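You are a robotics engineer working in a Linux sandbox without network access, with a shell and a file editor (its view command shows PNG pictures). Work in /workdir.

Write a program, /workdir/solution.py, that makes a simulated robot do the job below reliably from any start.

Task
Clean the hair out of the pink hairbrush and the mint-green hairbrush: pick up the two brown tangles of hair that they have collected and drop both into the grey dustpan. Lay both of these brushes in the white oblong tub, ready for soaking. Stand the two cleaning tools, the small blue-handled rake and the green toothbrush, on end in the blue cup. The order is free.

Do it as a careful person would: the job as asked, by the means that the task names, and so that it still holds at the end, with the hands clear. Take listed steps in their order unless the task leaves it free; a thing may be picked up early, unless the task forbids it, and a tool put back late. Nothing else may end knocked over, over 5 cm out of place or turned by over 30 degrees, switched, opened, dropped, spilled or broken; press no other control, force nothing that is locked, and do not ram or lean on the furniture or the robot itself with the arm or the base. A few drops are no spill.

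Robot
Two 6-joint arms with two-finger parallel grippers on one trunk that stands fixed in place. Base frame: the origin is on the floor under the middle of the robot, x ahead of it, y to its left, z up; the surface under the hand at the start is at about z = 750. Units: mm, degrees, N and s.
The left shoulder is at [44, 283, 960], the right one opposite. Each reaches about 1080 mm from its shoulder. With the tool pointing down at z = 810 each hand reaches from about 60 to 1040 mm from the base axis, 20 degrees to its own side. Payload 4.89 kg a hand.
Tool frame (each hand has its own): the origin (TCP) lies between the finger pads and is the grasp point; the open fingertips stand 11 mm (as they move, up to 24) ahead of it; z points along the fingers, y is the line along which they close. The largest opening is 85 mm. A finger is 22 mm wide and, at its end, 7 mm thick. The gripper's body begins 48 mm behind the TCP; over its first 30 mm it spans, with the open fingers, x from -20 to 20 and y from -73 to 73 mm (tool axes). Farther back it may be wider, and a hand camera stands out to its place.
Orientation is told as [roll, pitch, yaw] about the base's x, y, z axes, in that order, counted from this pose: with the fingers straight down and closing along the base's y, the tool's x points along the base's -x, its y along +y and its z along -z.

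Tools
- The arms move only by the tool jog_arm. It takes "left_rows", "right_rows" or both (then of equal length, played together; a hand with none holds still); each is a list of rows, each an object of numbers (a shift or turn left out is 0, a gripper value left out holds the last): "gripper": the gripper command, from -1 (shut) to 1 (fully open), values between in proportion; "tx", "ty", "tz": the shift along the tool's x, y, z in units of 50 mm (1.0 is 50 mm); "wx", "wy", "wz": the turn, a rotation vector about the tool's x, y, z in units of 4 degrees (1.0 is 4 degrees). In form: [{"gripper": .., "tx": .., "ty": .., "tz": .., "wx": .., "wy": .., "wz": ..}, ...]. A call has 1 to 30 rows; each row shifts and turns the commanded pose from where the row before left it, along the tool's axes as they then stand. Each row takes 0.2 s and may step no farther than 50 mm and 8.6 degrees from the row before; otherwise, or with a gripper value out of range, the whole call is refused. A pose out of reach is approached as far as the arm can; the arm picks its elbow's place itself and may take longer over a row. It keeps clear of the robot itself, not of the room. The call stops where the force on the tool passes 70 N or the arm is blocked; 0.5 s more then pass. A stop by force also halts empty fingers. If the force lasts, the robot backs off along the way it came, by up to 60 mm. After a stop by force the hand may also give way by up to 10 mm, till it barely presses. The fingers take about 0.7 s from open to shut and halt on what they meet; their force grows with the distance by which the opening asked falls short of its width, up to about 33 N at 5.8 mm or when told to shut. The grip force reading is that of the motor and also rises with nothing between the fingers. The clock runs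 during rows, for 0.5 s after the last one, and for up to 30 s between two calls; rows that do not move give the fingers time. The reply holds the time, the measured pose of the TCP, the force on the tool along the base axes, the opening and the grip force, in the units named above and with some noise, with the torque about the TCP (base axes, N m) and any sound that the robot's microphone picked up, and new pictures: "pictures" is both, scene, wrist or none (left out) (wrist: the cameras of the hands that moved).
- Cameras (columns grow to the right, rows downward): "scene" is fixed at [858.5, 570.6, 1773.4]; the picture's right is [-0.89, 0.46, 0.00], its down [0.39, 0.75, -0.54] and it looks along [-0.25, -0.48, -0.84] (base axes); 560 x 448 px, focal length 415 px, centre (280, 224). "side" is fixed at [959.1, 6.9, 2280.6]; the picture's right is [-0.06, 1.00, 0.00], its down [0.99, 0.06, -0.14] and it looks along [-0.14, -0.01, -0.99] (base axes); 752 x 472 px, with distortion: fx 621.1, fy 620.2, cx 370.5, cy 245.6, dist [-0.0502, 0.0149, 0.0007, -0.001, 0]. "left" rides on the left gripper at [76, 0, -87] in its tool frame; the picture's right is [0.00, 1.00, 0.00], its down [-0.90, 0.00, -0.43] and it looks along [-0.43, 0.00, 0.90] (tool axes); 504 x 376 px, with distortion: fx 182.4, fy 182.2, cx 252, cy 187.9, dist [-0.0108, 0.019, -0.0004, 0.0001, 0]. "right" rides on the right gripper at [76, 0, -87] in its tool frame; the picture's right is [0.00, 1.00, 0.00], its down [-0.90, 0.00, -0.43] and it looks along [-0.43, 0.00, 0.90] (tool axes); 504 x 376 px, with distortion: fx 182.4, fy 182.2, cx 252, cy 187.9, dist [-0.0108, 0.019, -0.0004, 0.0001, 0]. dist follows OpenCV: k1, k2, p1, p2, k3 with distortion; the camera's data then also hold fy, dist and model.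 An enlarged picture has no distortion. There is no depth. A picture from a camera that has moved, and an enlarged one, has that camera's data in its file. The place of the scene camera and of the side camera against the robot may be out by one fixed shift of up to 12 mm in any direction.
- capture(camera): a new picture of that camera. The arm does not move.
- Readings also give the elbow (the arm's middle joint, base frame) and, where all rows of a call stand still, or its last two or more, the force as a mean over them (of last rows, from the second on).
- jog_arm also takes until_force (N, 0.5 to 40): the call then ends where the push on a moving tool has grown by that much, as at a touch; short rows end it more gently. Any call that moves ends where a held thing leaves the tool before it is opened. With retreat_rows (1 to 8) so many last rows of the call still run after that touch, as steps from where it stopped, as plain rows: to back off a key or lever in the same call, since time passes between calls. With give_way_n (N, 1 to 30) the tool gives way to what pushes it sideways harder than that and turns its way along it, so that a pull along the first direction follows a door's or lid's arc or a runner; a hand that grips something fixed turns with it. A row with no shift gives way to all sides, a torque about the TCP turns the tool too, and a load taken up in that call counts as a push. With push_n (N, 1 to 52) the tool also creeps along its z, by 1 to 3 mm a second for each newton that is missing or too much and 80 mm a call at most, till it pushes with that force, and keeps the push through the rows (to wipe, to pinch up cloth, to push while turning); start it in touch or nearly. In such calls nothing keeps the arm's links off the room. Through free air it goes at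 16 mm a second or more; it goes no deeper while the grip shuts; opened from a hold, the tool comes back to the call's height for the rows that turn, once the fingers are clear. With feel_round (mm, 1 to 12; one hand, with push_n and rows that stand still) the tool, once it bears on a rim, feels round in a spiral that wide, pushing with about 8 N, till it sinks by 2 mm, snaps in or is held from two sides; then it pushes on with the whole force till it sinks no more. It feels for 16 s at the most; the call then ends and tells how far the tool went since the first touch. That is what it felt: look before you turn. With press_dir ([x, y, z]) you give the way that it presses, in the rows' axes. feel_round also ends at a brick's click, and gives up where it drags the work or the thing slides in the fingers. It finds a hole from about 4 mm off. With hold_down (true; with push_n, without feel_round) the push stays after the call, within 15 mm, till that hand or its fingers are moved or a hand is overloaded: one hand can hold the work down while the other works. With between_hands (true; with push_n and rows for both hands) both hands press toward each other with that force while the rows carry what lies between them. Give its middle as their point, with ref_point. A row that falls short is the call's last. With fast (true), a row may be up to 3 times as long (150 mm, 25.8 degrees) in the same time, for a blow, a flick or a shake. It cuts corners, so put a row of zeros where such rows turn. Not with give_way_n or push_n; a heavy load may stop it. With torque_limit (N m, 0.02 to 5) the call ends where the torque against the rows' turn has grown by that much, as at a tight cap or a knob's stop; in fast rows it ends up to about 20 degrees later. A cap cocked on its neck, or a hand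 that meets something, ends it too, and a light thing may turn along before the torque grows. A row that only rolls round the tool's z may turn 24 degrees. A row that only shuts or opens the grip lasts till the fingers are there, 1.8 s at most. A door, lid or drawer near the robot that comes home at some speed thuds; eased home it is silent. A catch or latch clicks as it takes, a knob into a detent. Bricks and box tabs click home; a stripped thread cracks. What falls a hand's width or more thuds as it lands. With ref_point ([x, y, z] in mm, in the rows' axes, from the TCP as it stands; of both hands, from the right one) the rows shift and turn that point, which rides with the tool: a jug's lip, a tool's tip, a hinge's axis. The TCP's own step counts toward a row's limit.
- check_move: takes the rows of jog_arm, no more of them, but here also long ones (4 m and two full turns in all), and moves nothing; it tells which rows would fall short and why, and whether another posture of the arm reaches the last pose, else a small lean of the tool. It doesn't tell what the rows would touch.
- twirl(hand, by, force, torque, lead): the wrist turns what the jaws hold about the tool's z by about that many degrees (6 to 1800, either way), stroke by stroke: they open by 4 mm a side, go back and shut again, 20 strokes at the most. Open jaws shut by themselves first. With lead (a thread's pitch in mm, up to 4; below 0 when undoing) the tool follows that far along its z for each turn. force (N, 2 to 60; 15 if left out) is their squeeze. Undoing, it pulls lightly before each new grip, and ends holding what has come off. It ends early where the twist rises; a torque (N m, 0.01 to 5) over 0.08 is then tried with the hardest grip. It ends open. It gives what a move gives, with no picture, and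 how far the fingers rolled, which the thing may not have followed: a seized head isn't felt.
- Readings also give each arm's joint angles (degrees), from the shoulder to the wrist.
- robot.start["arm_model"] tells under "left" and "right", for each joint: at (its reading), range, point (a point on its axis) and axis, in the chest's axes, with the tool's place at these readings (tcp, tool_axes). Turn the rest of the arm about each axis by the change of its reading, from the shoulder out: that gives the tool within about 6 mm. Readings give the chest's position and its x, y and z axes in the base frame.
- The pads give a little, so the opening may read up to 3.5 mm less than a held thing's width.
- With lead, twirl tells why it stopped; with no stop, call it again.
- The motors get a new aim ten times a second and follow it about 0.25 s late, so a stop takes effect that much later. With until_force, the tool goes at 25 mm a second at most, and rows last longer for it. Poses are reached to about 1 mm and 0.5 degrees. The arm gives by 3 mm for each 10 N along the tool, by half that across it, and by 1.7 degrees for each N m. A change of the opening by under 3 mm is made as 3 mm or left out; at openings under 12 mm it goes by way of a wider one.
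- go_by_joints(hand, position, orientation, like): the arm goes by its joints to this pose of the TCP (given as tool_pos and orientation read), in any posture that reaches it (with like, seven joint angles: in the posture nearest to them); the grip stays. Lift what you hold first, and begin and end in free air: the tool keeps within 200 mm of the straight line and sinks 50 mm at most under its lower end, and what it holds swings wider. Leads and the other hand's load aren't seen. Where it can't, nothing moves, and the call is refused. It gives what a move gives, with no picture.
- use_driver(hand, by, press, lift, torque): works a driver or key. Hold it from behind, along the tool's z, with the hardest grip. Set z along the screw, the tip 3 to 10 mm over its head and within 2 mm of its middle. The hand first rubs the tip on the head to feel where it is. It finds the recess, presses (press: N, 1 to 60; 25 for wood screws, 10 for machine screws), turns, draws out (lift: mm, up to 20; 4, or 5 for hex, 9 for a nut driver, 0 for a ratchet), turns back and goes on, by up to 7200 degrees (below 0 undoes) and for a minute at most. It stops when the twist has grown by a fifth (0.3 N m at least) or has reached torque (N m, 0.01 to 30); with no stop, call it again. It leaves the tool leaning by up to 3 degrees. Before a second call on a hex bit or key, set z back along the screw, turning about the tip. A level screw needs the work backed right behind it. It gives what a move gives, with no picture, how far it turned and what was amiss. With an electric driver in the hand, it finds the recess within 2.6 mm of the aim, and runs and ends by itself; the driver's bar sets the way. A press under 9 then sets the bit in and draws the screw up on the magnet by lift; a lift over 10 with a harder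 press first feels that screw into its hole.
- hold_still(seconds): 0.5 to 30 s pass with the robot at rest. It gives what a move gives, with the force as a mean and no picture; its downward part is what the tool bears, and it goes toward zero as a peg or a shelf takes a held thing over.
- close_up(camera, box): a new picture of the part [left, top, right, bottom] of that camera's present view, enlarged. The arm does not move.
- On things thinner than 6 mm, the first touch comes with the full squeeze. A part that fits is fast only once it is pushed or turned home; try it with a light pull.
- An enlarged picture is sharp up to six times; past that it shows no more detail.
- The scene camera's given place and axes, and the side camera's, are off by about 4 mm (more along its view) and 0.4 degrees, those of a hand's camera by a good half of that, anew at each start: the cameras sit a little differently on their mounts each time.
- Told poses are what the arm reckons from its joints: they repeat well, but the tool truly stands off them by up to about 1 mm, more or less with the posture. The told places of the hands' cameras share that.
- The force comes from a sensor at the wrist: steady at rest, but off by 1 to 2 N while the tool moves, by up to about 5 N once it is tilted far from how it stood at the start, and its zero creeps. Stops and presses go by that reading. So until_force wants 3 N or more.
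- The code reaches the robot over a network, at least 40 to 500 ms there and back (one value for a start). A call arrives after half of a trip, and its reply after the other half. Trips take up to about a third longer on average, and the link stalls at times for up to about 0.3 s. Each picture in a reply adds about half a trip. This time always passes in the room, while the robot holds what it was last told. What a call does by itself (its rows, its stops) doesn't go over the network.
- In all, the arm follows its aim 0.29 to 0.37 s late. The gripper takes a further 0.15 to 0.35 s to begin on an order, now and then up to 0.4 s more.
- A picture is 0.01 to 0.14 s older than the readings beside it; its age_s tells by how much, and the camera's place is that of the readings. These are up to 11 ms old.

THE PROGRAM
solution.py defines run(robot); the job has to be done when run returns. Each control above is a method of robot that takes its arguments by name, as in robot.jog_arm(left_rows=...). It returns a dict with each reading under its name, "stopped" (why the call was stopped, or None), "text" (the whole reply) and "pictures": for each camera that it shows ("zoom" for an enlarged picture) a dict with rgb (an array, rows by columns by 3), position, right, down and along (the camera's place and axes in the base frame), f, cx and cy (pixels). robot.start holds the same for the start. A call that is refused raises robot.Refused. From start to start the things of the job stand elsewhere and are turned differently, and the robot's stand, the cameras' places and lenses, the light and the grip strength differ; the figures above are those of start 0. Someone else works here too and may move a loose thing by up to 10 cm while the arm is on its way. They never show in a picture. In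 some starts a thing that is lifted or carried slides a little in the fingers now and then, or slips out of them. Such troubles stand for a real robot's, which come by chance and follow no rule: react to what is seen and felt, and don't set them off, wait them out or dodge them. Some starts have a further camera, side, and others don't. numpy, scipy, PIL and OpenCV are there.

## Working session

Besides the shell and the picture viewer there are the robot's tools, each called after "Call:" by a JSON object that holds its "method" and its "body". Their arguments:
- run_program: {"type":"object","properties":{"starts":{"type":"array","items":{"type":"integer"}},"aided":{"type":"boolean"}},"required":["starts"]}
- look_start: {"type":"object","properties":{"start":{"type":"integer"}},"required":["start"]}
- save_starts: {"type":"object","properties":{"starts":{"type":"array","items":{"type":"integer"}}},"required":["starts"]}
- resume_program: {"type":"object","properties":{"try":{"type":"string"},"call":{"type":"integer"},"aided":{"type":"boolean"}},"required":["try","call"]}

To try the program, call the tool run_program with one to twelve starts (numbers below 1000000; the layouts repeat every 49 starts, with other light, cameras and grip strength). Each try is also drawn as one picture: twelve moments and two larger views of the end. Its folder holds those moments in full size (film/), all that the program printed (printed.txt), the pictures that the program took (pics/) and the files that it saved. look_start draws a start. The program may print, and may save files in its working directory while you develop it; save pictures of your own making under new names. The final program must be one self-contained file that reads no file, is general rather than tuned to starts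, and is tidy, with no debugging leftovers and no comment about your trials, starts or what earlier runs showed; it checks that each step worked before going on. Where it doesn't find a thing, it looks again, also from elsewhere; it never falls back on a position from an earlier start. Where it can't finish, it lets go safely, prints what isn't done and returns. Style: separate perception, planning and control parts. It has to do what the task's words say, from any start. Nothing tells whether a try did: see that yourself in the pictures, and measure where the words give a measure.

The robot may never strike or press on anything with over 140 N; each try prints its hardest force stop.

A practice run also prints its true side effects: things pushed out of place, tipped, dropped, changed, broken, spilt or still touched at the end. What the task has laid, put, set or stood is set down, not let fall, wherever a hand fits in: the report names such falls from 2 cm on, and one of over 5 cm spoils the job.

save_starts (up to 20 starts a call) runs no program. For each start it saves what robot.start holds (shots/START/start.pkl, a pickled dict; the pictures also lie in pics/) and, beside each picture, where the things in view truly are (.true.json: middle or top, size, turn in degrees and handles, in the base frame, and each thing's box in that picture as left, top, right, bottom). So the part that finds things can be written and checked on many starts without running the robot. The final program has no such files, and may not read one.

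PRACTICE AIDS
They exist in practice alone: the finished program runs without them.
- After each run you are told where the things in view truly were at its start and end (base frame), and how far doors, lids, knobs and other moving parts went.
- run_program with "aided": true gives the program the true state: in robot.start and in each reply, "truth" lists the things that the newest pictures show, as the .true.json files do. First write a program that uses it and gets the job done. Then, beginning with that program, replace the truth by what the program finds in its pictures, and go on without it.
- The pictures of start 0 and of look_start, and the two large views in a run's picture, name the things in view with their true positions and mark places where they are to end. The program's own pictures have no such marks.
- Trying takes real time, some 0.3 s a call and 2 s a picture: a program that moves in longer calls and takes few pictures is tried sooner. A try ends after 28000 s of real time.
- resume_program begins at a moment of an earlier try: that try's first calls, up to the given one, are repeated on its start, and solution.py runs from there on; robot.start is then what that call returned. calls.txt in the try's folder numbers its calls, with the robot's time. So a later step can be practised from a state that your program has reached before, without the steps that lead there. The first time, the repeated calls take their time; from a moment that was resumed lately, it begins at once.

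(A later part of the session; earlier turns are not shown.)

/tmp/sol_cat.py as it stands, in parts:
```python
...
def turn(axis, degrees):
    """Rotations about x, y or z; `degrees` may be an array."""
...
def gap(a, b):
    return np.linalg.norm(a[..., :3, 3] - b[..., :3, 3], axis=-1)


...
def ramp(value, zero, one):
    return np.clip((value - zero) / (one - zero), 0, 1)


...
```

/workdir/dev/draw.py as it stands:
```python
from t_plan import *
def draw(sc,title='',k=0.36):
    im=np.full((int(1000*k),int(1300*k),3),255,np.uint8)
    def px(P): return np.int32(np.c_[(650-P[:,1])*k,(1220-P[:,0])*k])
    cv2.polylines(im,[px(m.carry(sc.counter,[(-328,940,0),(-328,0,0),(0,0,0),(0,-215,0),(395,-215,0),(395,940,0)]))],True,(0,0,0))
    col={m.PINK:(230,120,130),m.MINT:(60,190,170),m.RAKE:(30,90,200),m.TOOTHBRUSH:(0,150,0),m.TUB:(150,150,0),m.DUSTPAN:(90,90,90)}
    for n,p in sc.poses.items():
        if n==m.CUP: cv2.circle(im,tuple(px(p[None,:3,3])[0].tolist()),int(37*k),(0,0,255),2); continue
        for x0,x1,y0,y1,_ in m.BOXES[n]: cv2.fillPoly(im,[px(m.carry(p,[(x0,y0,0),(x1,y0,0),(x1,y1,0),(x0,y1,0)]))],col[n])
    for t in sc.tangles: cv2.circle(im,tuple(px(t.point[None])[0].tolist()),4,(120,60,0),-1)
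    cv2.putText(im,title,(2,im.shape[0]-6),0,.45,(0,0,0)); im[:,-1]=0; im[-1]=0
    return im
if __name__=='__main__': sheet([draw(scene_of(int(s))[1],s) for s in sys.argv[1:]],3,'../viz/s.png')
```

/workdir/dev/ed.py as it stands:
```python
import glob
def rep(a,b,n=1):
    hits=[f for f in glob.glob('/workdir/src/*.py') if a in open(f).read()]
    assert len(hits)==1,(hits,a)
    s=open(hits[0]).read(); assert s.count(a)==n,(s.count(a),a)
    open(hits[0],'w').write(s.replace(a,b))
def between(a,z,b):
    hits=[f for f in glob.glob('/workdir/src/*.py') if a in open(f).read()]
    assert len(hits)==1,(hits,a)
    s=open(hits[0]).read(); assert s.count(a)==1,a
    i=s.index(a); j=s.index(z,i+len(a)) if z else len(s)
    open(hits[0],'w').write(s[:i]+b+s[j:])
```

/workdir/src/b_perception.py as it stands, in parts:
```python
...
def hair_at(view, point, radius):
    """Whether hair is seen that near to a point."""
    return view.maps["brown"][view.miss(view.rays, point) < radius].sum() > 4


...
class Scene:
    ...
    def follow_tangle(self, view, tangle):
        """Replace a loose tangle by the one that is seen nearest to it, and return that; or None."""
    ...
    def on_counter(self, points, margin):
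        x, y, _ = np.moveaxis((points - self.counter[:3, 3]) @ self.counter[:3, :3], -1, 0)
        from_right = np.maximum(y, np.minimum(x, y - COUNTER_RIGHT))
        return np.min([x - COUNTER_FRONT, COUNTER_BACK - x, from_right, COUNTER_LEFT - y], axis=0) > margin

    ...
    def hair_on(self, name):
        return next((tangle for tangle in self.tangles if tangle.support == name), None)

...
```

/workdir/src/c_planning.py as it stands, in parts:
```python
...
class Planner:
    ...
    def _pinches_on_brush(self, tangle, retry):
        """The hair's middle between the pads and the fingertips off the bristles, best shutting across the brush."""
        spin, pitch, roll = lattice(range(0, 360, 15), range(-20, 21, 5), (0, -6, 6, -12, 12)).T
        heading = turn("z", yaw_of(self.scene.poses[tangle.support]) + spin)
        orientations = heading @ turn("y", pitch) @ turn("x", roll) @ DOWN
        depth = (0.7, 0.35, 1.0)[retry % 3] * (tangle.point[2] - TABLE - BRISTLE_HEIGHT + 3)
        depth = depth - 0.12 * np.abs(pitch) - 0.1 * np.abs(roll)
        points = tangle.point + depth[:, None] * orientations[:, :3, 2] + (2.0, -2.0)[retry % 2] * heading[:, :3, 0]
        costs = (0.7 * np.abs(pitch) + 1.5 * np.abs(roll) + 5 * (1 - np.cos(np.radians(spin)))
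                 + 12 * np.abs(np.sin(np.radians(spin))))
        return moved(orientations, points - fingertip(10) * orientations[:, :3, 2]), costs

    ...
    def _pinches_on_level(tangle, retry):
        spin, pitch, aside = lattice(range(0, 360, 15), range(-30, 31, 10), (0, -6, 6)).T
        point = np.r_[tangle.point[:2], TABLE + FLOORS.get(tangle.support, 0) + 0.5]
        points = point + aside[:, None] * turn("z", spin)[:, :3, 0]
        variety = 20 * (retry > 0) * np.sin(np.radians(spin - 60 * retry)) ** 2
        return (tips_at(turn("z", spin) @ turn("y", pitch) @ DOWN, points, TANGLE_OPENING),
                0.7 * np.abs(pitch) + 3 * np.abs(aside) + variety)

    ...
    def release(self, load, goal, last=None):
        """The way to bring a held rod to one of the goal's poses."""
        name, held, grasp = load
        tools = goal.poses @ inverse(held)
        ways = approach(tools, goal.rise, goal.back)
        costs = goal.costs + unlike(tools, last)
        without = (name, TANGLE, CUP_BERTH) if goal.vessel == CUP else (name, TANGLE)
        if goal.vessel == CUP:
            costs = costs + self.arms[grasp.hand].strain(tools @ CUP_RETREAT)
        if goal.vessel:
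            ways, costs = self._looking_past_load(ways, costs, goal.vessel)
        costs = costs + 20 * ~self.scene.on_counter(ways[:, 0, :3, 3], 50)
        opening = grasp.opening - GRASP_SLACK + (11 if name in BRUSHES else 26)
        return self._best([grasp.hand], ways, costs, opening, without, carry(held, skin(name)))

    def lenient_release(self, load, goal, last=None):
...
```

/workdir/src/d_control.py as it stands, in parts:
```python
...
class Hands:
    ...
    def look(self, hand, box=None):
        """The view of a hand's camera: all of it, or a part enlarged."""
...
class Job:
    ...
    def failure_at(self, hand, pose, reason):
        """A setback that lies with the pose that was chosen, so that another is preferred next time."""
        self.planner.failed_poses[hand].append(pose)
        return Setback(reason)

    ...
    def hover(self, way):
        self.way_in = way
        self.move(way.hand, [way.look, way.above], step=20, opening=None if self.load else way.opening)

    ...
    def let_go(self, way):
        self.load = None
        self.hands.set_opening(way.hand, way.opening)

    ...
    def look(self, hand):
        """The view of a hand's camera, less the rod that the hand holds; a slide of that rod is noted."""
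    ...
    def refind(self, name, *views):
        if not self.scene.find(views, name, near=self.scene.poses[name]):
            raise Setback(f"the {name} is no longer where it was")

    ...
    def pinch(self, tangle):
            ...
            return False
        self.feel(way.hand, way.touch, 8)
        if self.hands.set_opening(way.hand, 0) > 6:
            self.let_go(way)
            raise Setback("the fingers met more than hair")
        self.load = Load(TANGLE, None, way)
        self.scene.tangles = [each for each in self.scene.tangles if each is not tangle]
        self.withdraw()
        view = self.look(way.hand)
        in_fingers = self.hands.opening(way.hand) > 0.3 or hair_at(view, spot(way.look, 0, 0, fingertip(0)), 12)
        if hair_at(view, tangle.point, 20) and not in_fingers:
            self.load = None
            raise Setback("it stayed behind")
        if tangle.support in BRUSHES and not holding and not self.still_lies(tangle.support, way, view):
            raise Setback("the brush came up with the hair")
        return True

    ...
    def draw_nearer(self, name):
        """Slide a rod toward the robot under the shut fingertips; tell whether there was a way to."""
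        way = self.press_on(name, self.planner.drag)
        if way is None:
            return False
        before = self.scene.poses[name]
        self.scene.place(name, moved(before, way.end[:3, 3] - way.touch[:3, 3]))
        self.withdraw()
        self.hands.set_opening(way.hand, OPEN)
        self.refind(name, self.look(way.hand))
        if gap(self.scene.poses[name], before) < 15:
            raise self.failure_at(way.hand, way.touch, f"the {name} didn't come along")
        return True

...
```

```bash
cd /workdir/dev && python3 - <<'E'
from ed import *
rep('''        costs = costs + 20 * ~self.scene.on_counter(ways[:, 0, :3, 3], 50)
''','''        costs = costs + 20 * ~self.scene.on_counter(ways[:, 0, :3, 3], 50)
        if last:
            costs = costs + 30 * ramp(gap(ways[:, 0], last.look), 20, 40)
''')
rep('''        depth = depth - 0.12 * np.abs(pitch) - 0.1 * np.abs(roll)
''','''        depth = np.maximum(depth - 0.12 * np.abs(pitch) - 0.1 * np.abs(roll), 3.2)
''')
rep('''        points = point + aside[:, None] * turn("z", spin)[:, :3, 0]
''','''        points = point + (aside - 0.1 * pitch)[:, None] * turn("z", spin)[:, :3, 0]
''')
rep('''        if hair_at(view, tangle.point, 20) and not in_fingers:
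            self.load = None
            raise''','''        if hair_at(view, tangle.point, 45) and not in_fingers:
            self.hover(way)
            self.let_go(way)
            raise''')
rep('''        self.refind(name, self.look(way.hand))
        if gap(self.scene.poses[name], before) < 15:
            raise self.failure_at(way.hand, way.touch, f"the {name} didn't come along")
''','''        view = self.look(way.hand)
        self.refind(name, view)
        if gap(self.scene.poses[name], before) < 15:
            raise self.failure_at(way.hand, way.touch, f"the {name} didn't come along")
        if self.scene.hair_on(name):
            self.scene.follow_tangle(view, self.scene.hair_on(name))
''')
E
cat t_stress.py
```

```text
from draw import *
import copy
def free(sc,n,p,gapmin=1):
    pts=m.carry(p,m.skin(n)) if n!=m.CUP else m.carry(p,m.ring(37,10))
    boxes=[b for o,q in sc.poses.items() if o!=n for b in m.boxes_at(q,([(-27,27,-27,27,100)] if o==m.CUP else m.BOXES[o])+m.FOOTPRINTS.get(o,[]))]
    return m.distance_to(boxes,pts[None])[0]>gapmin and sc.on_counter(p[:3,3],30) and sc.on_counter(pts,-30 if n!=m.DUSTPAN else -100).all() and (m.carry(m.inverse(sc.counter),pts)[:,0]<395).all()
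def do_hair(P,sc):
    for _ in range(10):
        L=sc.loose_tangles()
        if not L: return
        for t in L:
            b=t.support; h=P.hold(b) if b in m.BRUSHES else None
            if b in m.BRUSHES and not h and (np.linalg.norm(t.point[:2])>820 or not P.pinch(t)):
                w=P.drag(b)
                if w: sc.place(b,m.moved(sc.poses[b],w.end[:3,3]-w.touch[:3,3])); break
            w=P.pinch(t,0,*([[m.other_hand(h.hand)],None,[h.look,h.touch]] if h else []))
            if w:
                if b in m.BRUSHES and not h: ST['unheld']+=1
                d=P.drop(w.hand); sc.tangles=[x for x in sc.tangles if x is not t]+[m.Tangle(np.r_[d.touch[:2,3],760],m.DUSTPAN)]; break
        else: return 'hair'
    return 'hairloop'
def do_rod(P,sc,n):
    for _ in range(7):
        g=P.goal(n); w=P.grasp(n,g)
        if not w:
            g=P.relay(n,g)
            if not g:
                w=P.drag(n)
                if not w: return n
                sc.place(n,m.moved(sc.poses[n],w.end[:3,3]-w.touch[:3,3])); ST['drag']+=1; continue
            w=P.grasp(n,g); ST['relay']+=1
        if P.path(w.hand,m.PARKED[w.hand],w.look,85,None,m.PARKED[m.other_hand(w.hand)]) is None: return n+' path0'
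        p=sc.poses.pop(n); held=m.inverse(w.touch)@p; rel=P.release(m.Load(n,held,w),g)
        if P.path(w.hand,w.look,rel.look,20,m.carry(held,m.skin(n)),m.PARKED[m.other_hand(w.hand)]) is None: sc.poses[n]=p; return n+' path'
        q=rel.touch@held
        if g.vessel==m.CUP:
            if np.degrees(np.arccos(-q[2,0]))<7: ST['upright '+n]+=1
            for o in sc.standing.values():
                if m.unit(o[:2,0])@m.unit(q[:2,0])<0.3: ST['crossed']+=1
            sc.standing[n]=m.flat(*sc.poses['cup'][:2,3],m.yaw_of(q)+180)@m.shift(-17,0,7)@m.turn('y',116)@m.shift(-m.ROD[n].half_length,0,-6)
            if not P.viewpoints(m.spot(sc.poses['cup'],0,0,100),210): return 'cupview'
            return
        sc.poses[n]=m.flat(*q[:2,3],m.yaw_of(q))
        if g.vessel: return
    return n+' loop'
from collections import Counter
ST=Counter()
if __name__=='__main__':
  mode=sys.argv[1]; bad=[]
  for seed in range(int(sys.argv[2]),int(sys.argv[3])):
    rng=np.random.default_rng(seed); s=seed%35; st,sc=scene_of(s); P=m.Planner(st,sc); r=None
    if mode=='move':
        for n in rng.choice(list(sc.poses),2 if seed>=35 else 0,replace=False):
            n=str(n)
            for _ in range(50):
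                p=m.moved(sc.poses[n],m.turn('z',rng.uniform(0,360))[:3,0]*rng.uniform(40,100))@m.turn('z',rng.uniform(-20,20))
                if free(sc,n,p,8): sc.place(n,p); break
        todo=['hair']+list(m.RODS)
        for _ in range(3):
            res={n:(do_hair(P,sc) if n=='hair' else 'wait' if sc.hair_on(n) else do_rod(P,sc,n)) for n in todo}; todo=[n for n in todo if res[n]]
        r=' '.join(res[n] for n in todo)
    else:
        n=m.RODS[seed%4]; a=sc.poses[n][:2,3]; b=sc.poses[m.TUB if n in m.BRUSHES else m.CUP][:2,3]; do_hair(P,sc); sc.tangles=[]
        for o in m.RODS[:seed%4]: do_rod(P,sc,o)
        for _ in range(300):
            p=m.flat(*(a+(b-a)*rng.uniform(0,1)**0.6+rng.normal(0,40,2)),rng.uniform(0,360))
            if free(sc,n,p): sc.place(n,p); break
        r=do_rod(P,sc,n)
    if r: print(seed,s,r,flush=True); bad.append((seed,r,sc))
  print(ST); pickle.dump([(a,b,dict(counter=c.counter,poses=c.poses,standing=c.standing,tangles=[tuple(t) for t in c.tangles])) for a,b,c in bad],open('/tmp/bad_%s.pkl'%mode,'wb'))
  if bad: sheet([draw(sc,'%d %s'%(seed,r),0.3) for seed,r,sc in bad[:16]],4,'../viz/bad_%s.png'%mode)
```

```bash
cd /workdir && ls && wc -l src/* && cat src/a_head.py && cat dev/build.sh && cat dev/lint.py
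```

```text
bak
dev
pics
runs
shots
solution.py
src
start0
viz
  162 src/a_head.py
  563 src/b_perception.py
  545 src/c_planning.py
  536 src/d_control.py
 1806 total
"""Clean two hairbrushes, lay them in the tub and stand the cleaning tools in the cup.

Perception fits shape-and-colour models to the pictures of the hand cameras.
Planning chooses grasps, releases and paths with a kinematic and collision model.
Control carries the plans out, looks again before every touch and checks every step.
Lengths are in mm and angles in degrees; poses are 4 x 4 matrices in the base frame.
"""

import copy
import functools
import itertools
from collections import Counter, namedtuple

import cv2
import numpy as np
from scipy.spatial.transform import Rotation, Slerp

# =============================================================================
# The things of the job, and geometry
# =============================================================================

TABLE = 750.0
HANDS = ("left", "right")
PINK, MINT = "pink hairbrush", "mint hairbrush"
RAKE, TOOTHBRUSH = "rake", "toothbrush"
TUB, DUSTPAN, CUP = "tub", "dustpan", "cup"
TANGLE, TANGLES = "hair tangle", 2
BRUSHES = (MINT, PINK)
TOOLS = (RAKE, TOOTHBRUSH)
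RODS = BRUSHES + TOOLS
VESSELS = (TUB, DUSTPAN, CUP)

# The counter is a dark top before a longer white one; its frame is where the dark one's right end meets the seam.
COUNTER_FRONT, COUNTER_BACK, COUNTER_RIGHT, COUNTER_LEFT = -328.0, 395.0, -215.0, 940.0
TUB_FLOOR, TUB_HEIGHT = 3.0, 74.0
PAN_FLOOR = 3.0
CUP_FLOOR, CUP_HEIGHT = 7.0, 100.0
BRISTLE_HEIGHT = 29.0
OPEN = 85.0
UP = np.array([0.0, 0.0, 1.0])

# A thing's own frame has its origin on the table under its middle, and x along it:
# toward a brush's head, the dustpan's lip, and the end that a tool is to stand on.
# A rod's axis is `height` up; its grips are (x, width) pairs, best first, and one serves to stand it up.
# Its tops are (x, height) pairs: places where a fingertip can press on it.
Rod = namedtuple("Rod", "half_length height grips standing_grip tops")
BRUSH = Rod(112, 6, ((-10, 22), (-35, 25), (-75, 34)), None, ((-50, 13), (-80, 13), (-20, 13), (60, 27), (85, 27)))
ROD = {PINK: BRUSH, MINT: BRUSH,
       RAKE: Rod(61, 6, ((-15, 18), (-47, 18), (6, 18)), (-47, 18), ((-15, 12), (-45, 12), (10, 12), (38, 9))),
       TOOTHBRUSH: Rod(95, 4, ((18, 13), (-9, 10), (55, 14)), (-9, 10), ((15, 9), (45, 9), (75, 9), (-45, 6)))}

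# Each thing as boxes in its own frame: (x from, x to, y from, y to, top). The cup's is an eighth of its wall.
BRUSH_BOXES = [(-112, -40, -17, 17, 14), (-40, 10, -12, 12, 14), (10, 112, -24, 24, BRISTLE_HEIGHT)]
BOXES = {
    PINK: BRUSH_BOXES, MINT: BRUSH_BOXES,
    RAKE: [(-61, 19, -9, 9, 12), (19, 61, -19, 19, 14)],
    TOOTHBRUSH: [(-95, -60, -7, 7, 17), (-60, 95, -7, 7, 11)],
    CUP: [(31, 37, -15, 15, CUP_HEIGHT)],
    TUB: [(-135, 135, 70, 76, TUB_HEIGHT), (-135, 135, -76, -70, TUB_HEIGHT),
          (129, 135, -76, 76, TUB_HEIGHT), (-135, -129, -76, 76, TUB_HEIGHT),
          (-130, 130, 65, 72, 35), (-130, 130, -72, -65, 35), (124, 130, -72, 72, 35), (-130, -124, -72, 72, 35)],
    DUSTPAN: [(-171, -40, -13, 13, 64), (-43, -26, -123, 123, 55), (-43, 60, 117, 123, 55),
              (-43, 60, -123, -117, 55), (60, 150, 117, 123, 36), (60, 150, -123, -117, 36)],
}


def shift(*offset):
    """The translation by a vector, or by three numbers."""
    pose = np.eye(4)
    pose[:3, 3] = np.ravel(offset)
    return pose


def turn(axis, degrees):
    """Rotations about x, y or z; `degrees` may be an array."""
    angle = np.radians(degrees)
    i, j = {"x": (1, 2), "y": (2, 0), "z": (0, 1)}[axis]
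    pose = np.zeros(np.shape(angle) + (4, 4)) + np.eye(4)
    pose[..., i, i] = pose[..., j, j] = np.cos(angle)
    pose[..., j, i] = np.sin(angle)
    pose[..., i, j] = -np.sin(angle)
    return pose


DOWN = turn("y", 180)


def flat(x, y, yaw=0.0, z=TABLE):
    """The pose of a thing that rests level at this place."""
    pose = turn("z", np.broadcast_arrays(yaw, x, y, z)[0])
    pose[..., 0, 3], pose[..., 1, 3], pose[..., 2, 3] = x, y, z
    return pose


def moved(pose, offset):
    result = np.array(pose)
    result[..., :3, 3] += offset
    return result


def carry(pose, points):
    """Points (n x 3) of a pose's own frame, in the outer frame."""
    return np.asarray(points, float) @ np.swapaxes(pose[..., :3, :3], -1, -2) + pose[..., None, :3, 3]


def spot(pose, *point):
    return carry(pose, np.reshape(point, (1, 3)))[..., 0, :]


def inverse(pose):
    return np.linalg.inv(pose)


def yaw_of(pose):
    return np.degrees(np.arctan2(pose[..., 1, 0], pose[..., 0, 0]))


def gap(a, b):
    return np.linalg.norm(a[..., :3, 3] - b[..., :3, 3], axis=-1)


def twist(a, b):
    """The angle between the orientations of two poses."""
    trace = np.sum(a[..., :3, :3] * b[..., :3, :3], axis=(-1, -2))
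    return np.degrees(np.arccos(np.clip((trace - 1) / 2, -1, 1)))


def unit(vector):
    return vector / (np.linalg.norm(vector, axis=-1, keepdims=True) + 1e-9)


def ramp(value, zero, one):
    return np.clip((value - zero) / (one - zero), 0, 1)


def lattice(*axes):
    return np.array(list(itertools.product(*axes)), float)


def rod_ends(name):
    return lattice((-ROD[name].half_length, ROD[name].half_length), [0], [0])


def fingertip(opening):
    """How far the fingertips stand ahead of the TCP at this opening."""
    return np.sqrt(57.5 ** 2 - (opening / 2 - 5.7) ** 2) - 33.0


def gripper_spheres(opening):
    """Spheres (x, y, z, radius), in the tool frame, that fill the fingers and the palm."""
    inner, tip = opening / 2, fingertip(opening)
    finger = [(x, inner + 4, tip - back, 4) for x in (-7, 0, 7) for back in (4, 12, 20)]
    finger += [(x, inner + 7, tip - 28, 7) for x in (-5, 5)]
    finger += [(x, inner + out, tip - back, 8) for x in (-10, 10) for out, back in ((9, 43), (17, 45))]
    knuckle = np.array([inner + 25, tip - 52])
    crank = np.array([56 + 0.09 * opening, -64 - 0.27 * opening])
    finger += [(x, *at, 9) for x in (-8, 8) for at in np.linspace(knuckle, crank, 5)]
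    finger += [(x, *at, 9) for x in (-11, 11) for at in np.linspace([inner + 8, tip - 45], [13, -77], 5)[1:]]
    finger += [(0, 42, -78, 16)]
    finger = np.array(finger)
    return np.vstack([finger, finger * [1, -1, 1, 1], [(0, -18, -88, 28), (0, 18, -88, 28)]])

#!/bin/bash
cd /workdir; cat src/[a-z]_*.py > solution.py
for f in "$@"; do cat dev/$f.py >> solution.py; done
python3 -c "import ast;ast.parse(open('solution.py').read())"; date
import ast,builtins,sys,symtable
s=''.join(open(f'/workdir/src/{f}').read() for f in('a_head.py','b_perception.py','c_planning.py','d_control.py'))
t=ast.parse(s);top=symtable.symtable(s,'x','exec');G={x.get_name() for x in top.get_symbols() if x.is_assigned() or x.is_imported() or x.is_namespace()}
def walk(tb):
    for x in tb.get_symbols():
        if x.is_global() and x.is_referenced() and x.get_name() not in G and not hasattr(builtins,x.get_name()): print('undefined',x.get_name(),'in',tb.get_name())
    for c in tb.get_children(): walk(c)
walk(top)
used={n.id for n in ast.walk(t) if isinstance(n,ast.Name) and isinstance(n.ctx,ast.Load)}|{n.attr for n in ast.walk(t) if isinstance(n,ast.Attribute)}
defs={n.name for n in ast.walk(t) if isinstance(n,ast.FunctionDef)}
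print('unused',sorted((G|defs)-used-{'__init__'}))
attrs=defs|{n.attr for n in ast.walk(t) if isinstance(n,ast.Attribute) and isinstance(n.ctx,ast.Store)}|{n.id for n in ast.walk(t) if isinstance(n,ast.Name) and n.id.isupper()}
print('unknown',{ast.unparse(n) for n in ast.walk(t) if isinstance(n,ast.Attribute) and ast.unparse(n.value) in('self','scene','self.scene','self.planner','self.hands','view','arm') and n.attr not in attrs})
for f in ast.walk(t):
    if isinstance(f,ast.FunctionDef):
        u={n.id for n in ast.walk(f) if isinstance(n,ast.Name) and isinstance(n.ctx,ast.Load)}
        d={a.arg for a in f.args.args}|{n.id for n in ast.walk(f) if isinstance(n,ast.Name) and isinstance(n.ctx,ast.Store)}
        if d-u-{'self','_'}: print('unused in',f.name,d-u-{'self','_'})
print('long',[i+1 for i,l in enumerate(s.split('\n')) if len(l)>120],'lines',s.count('\n'))
```

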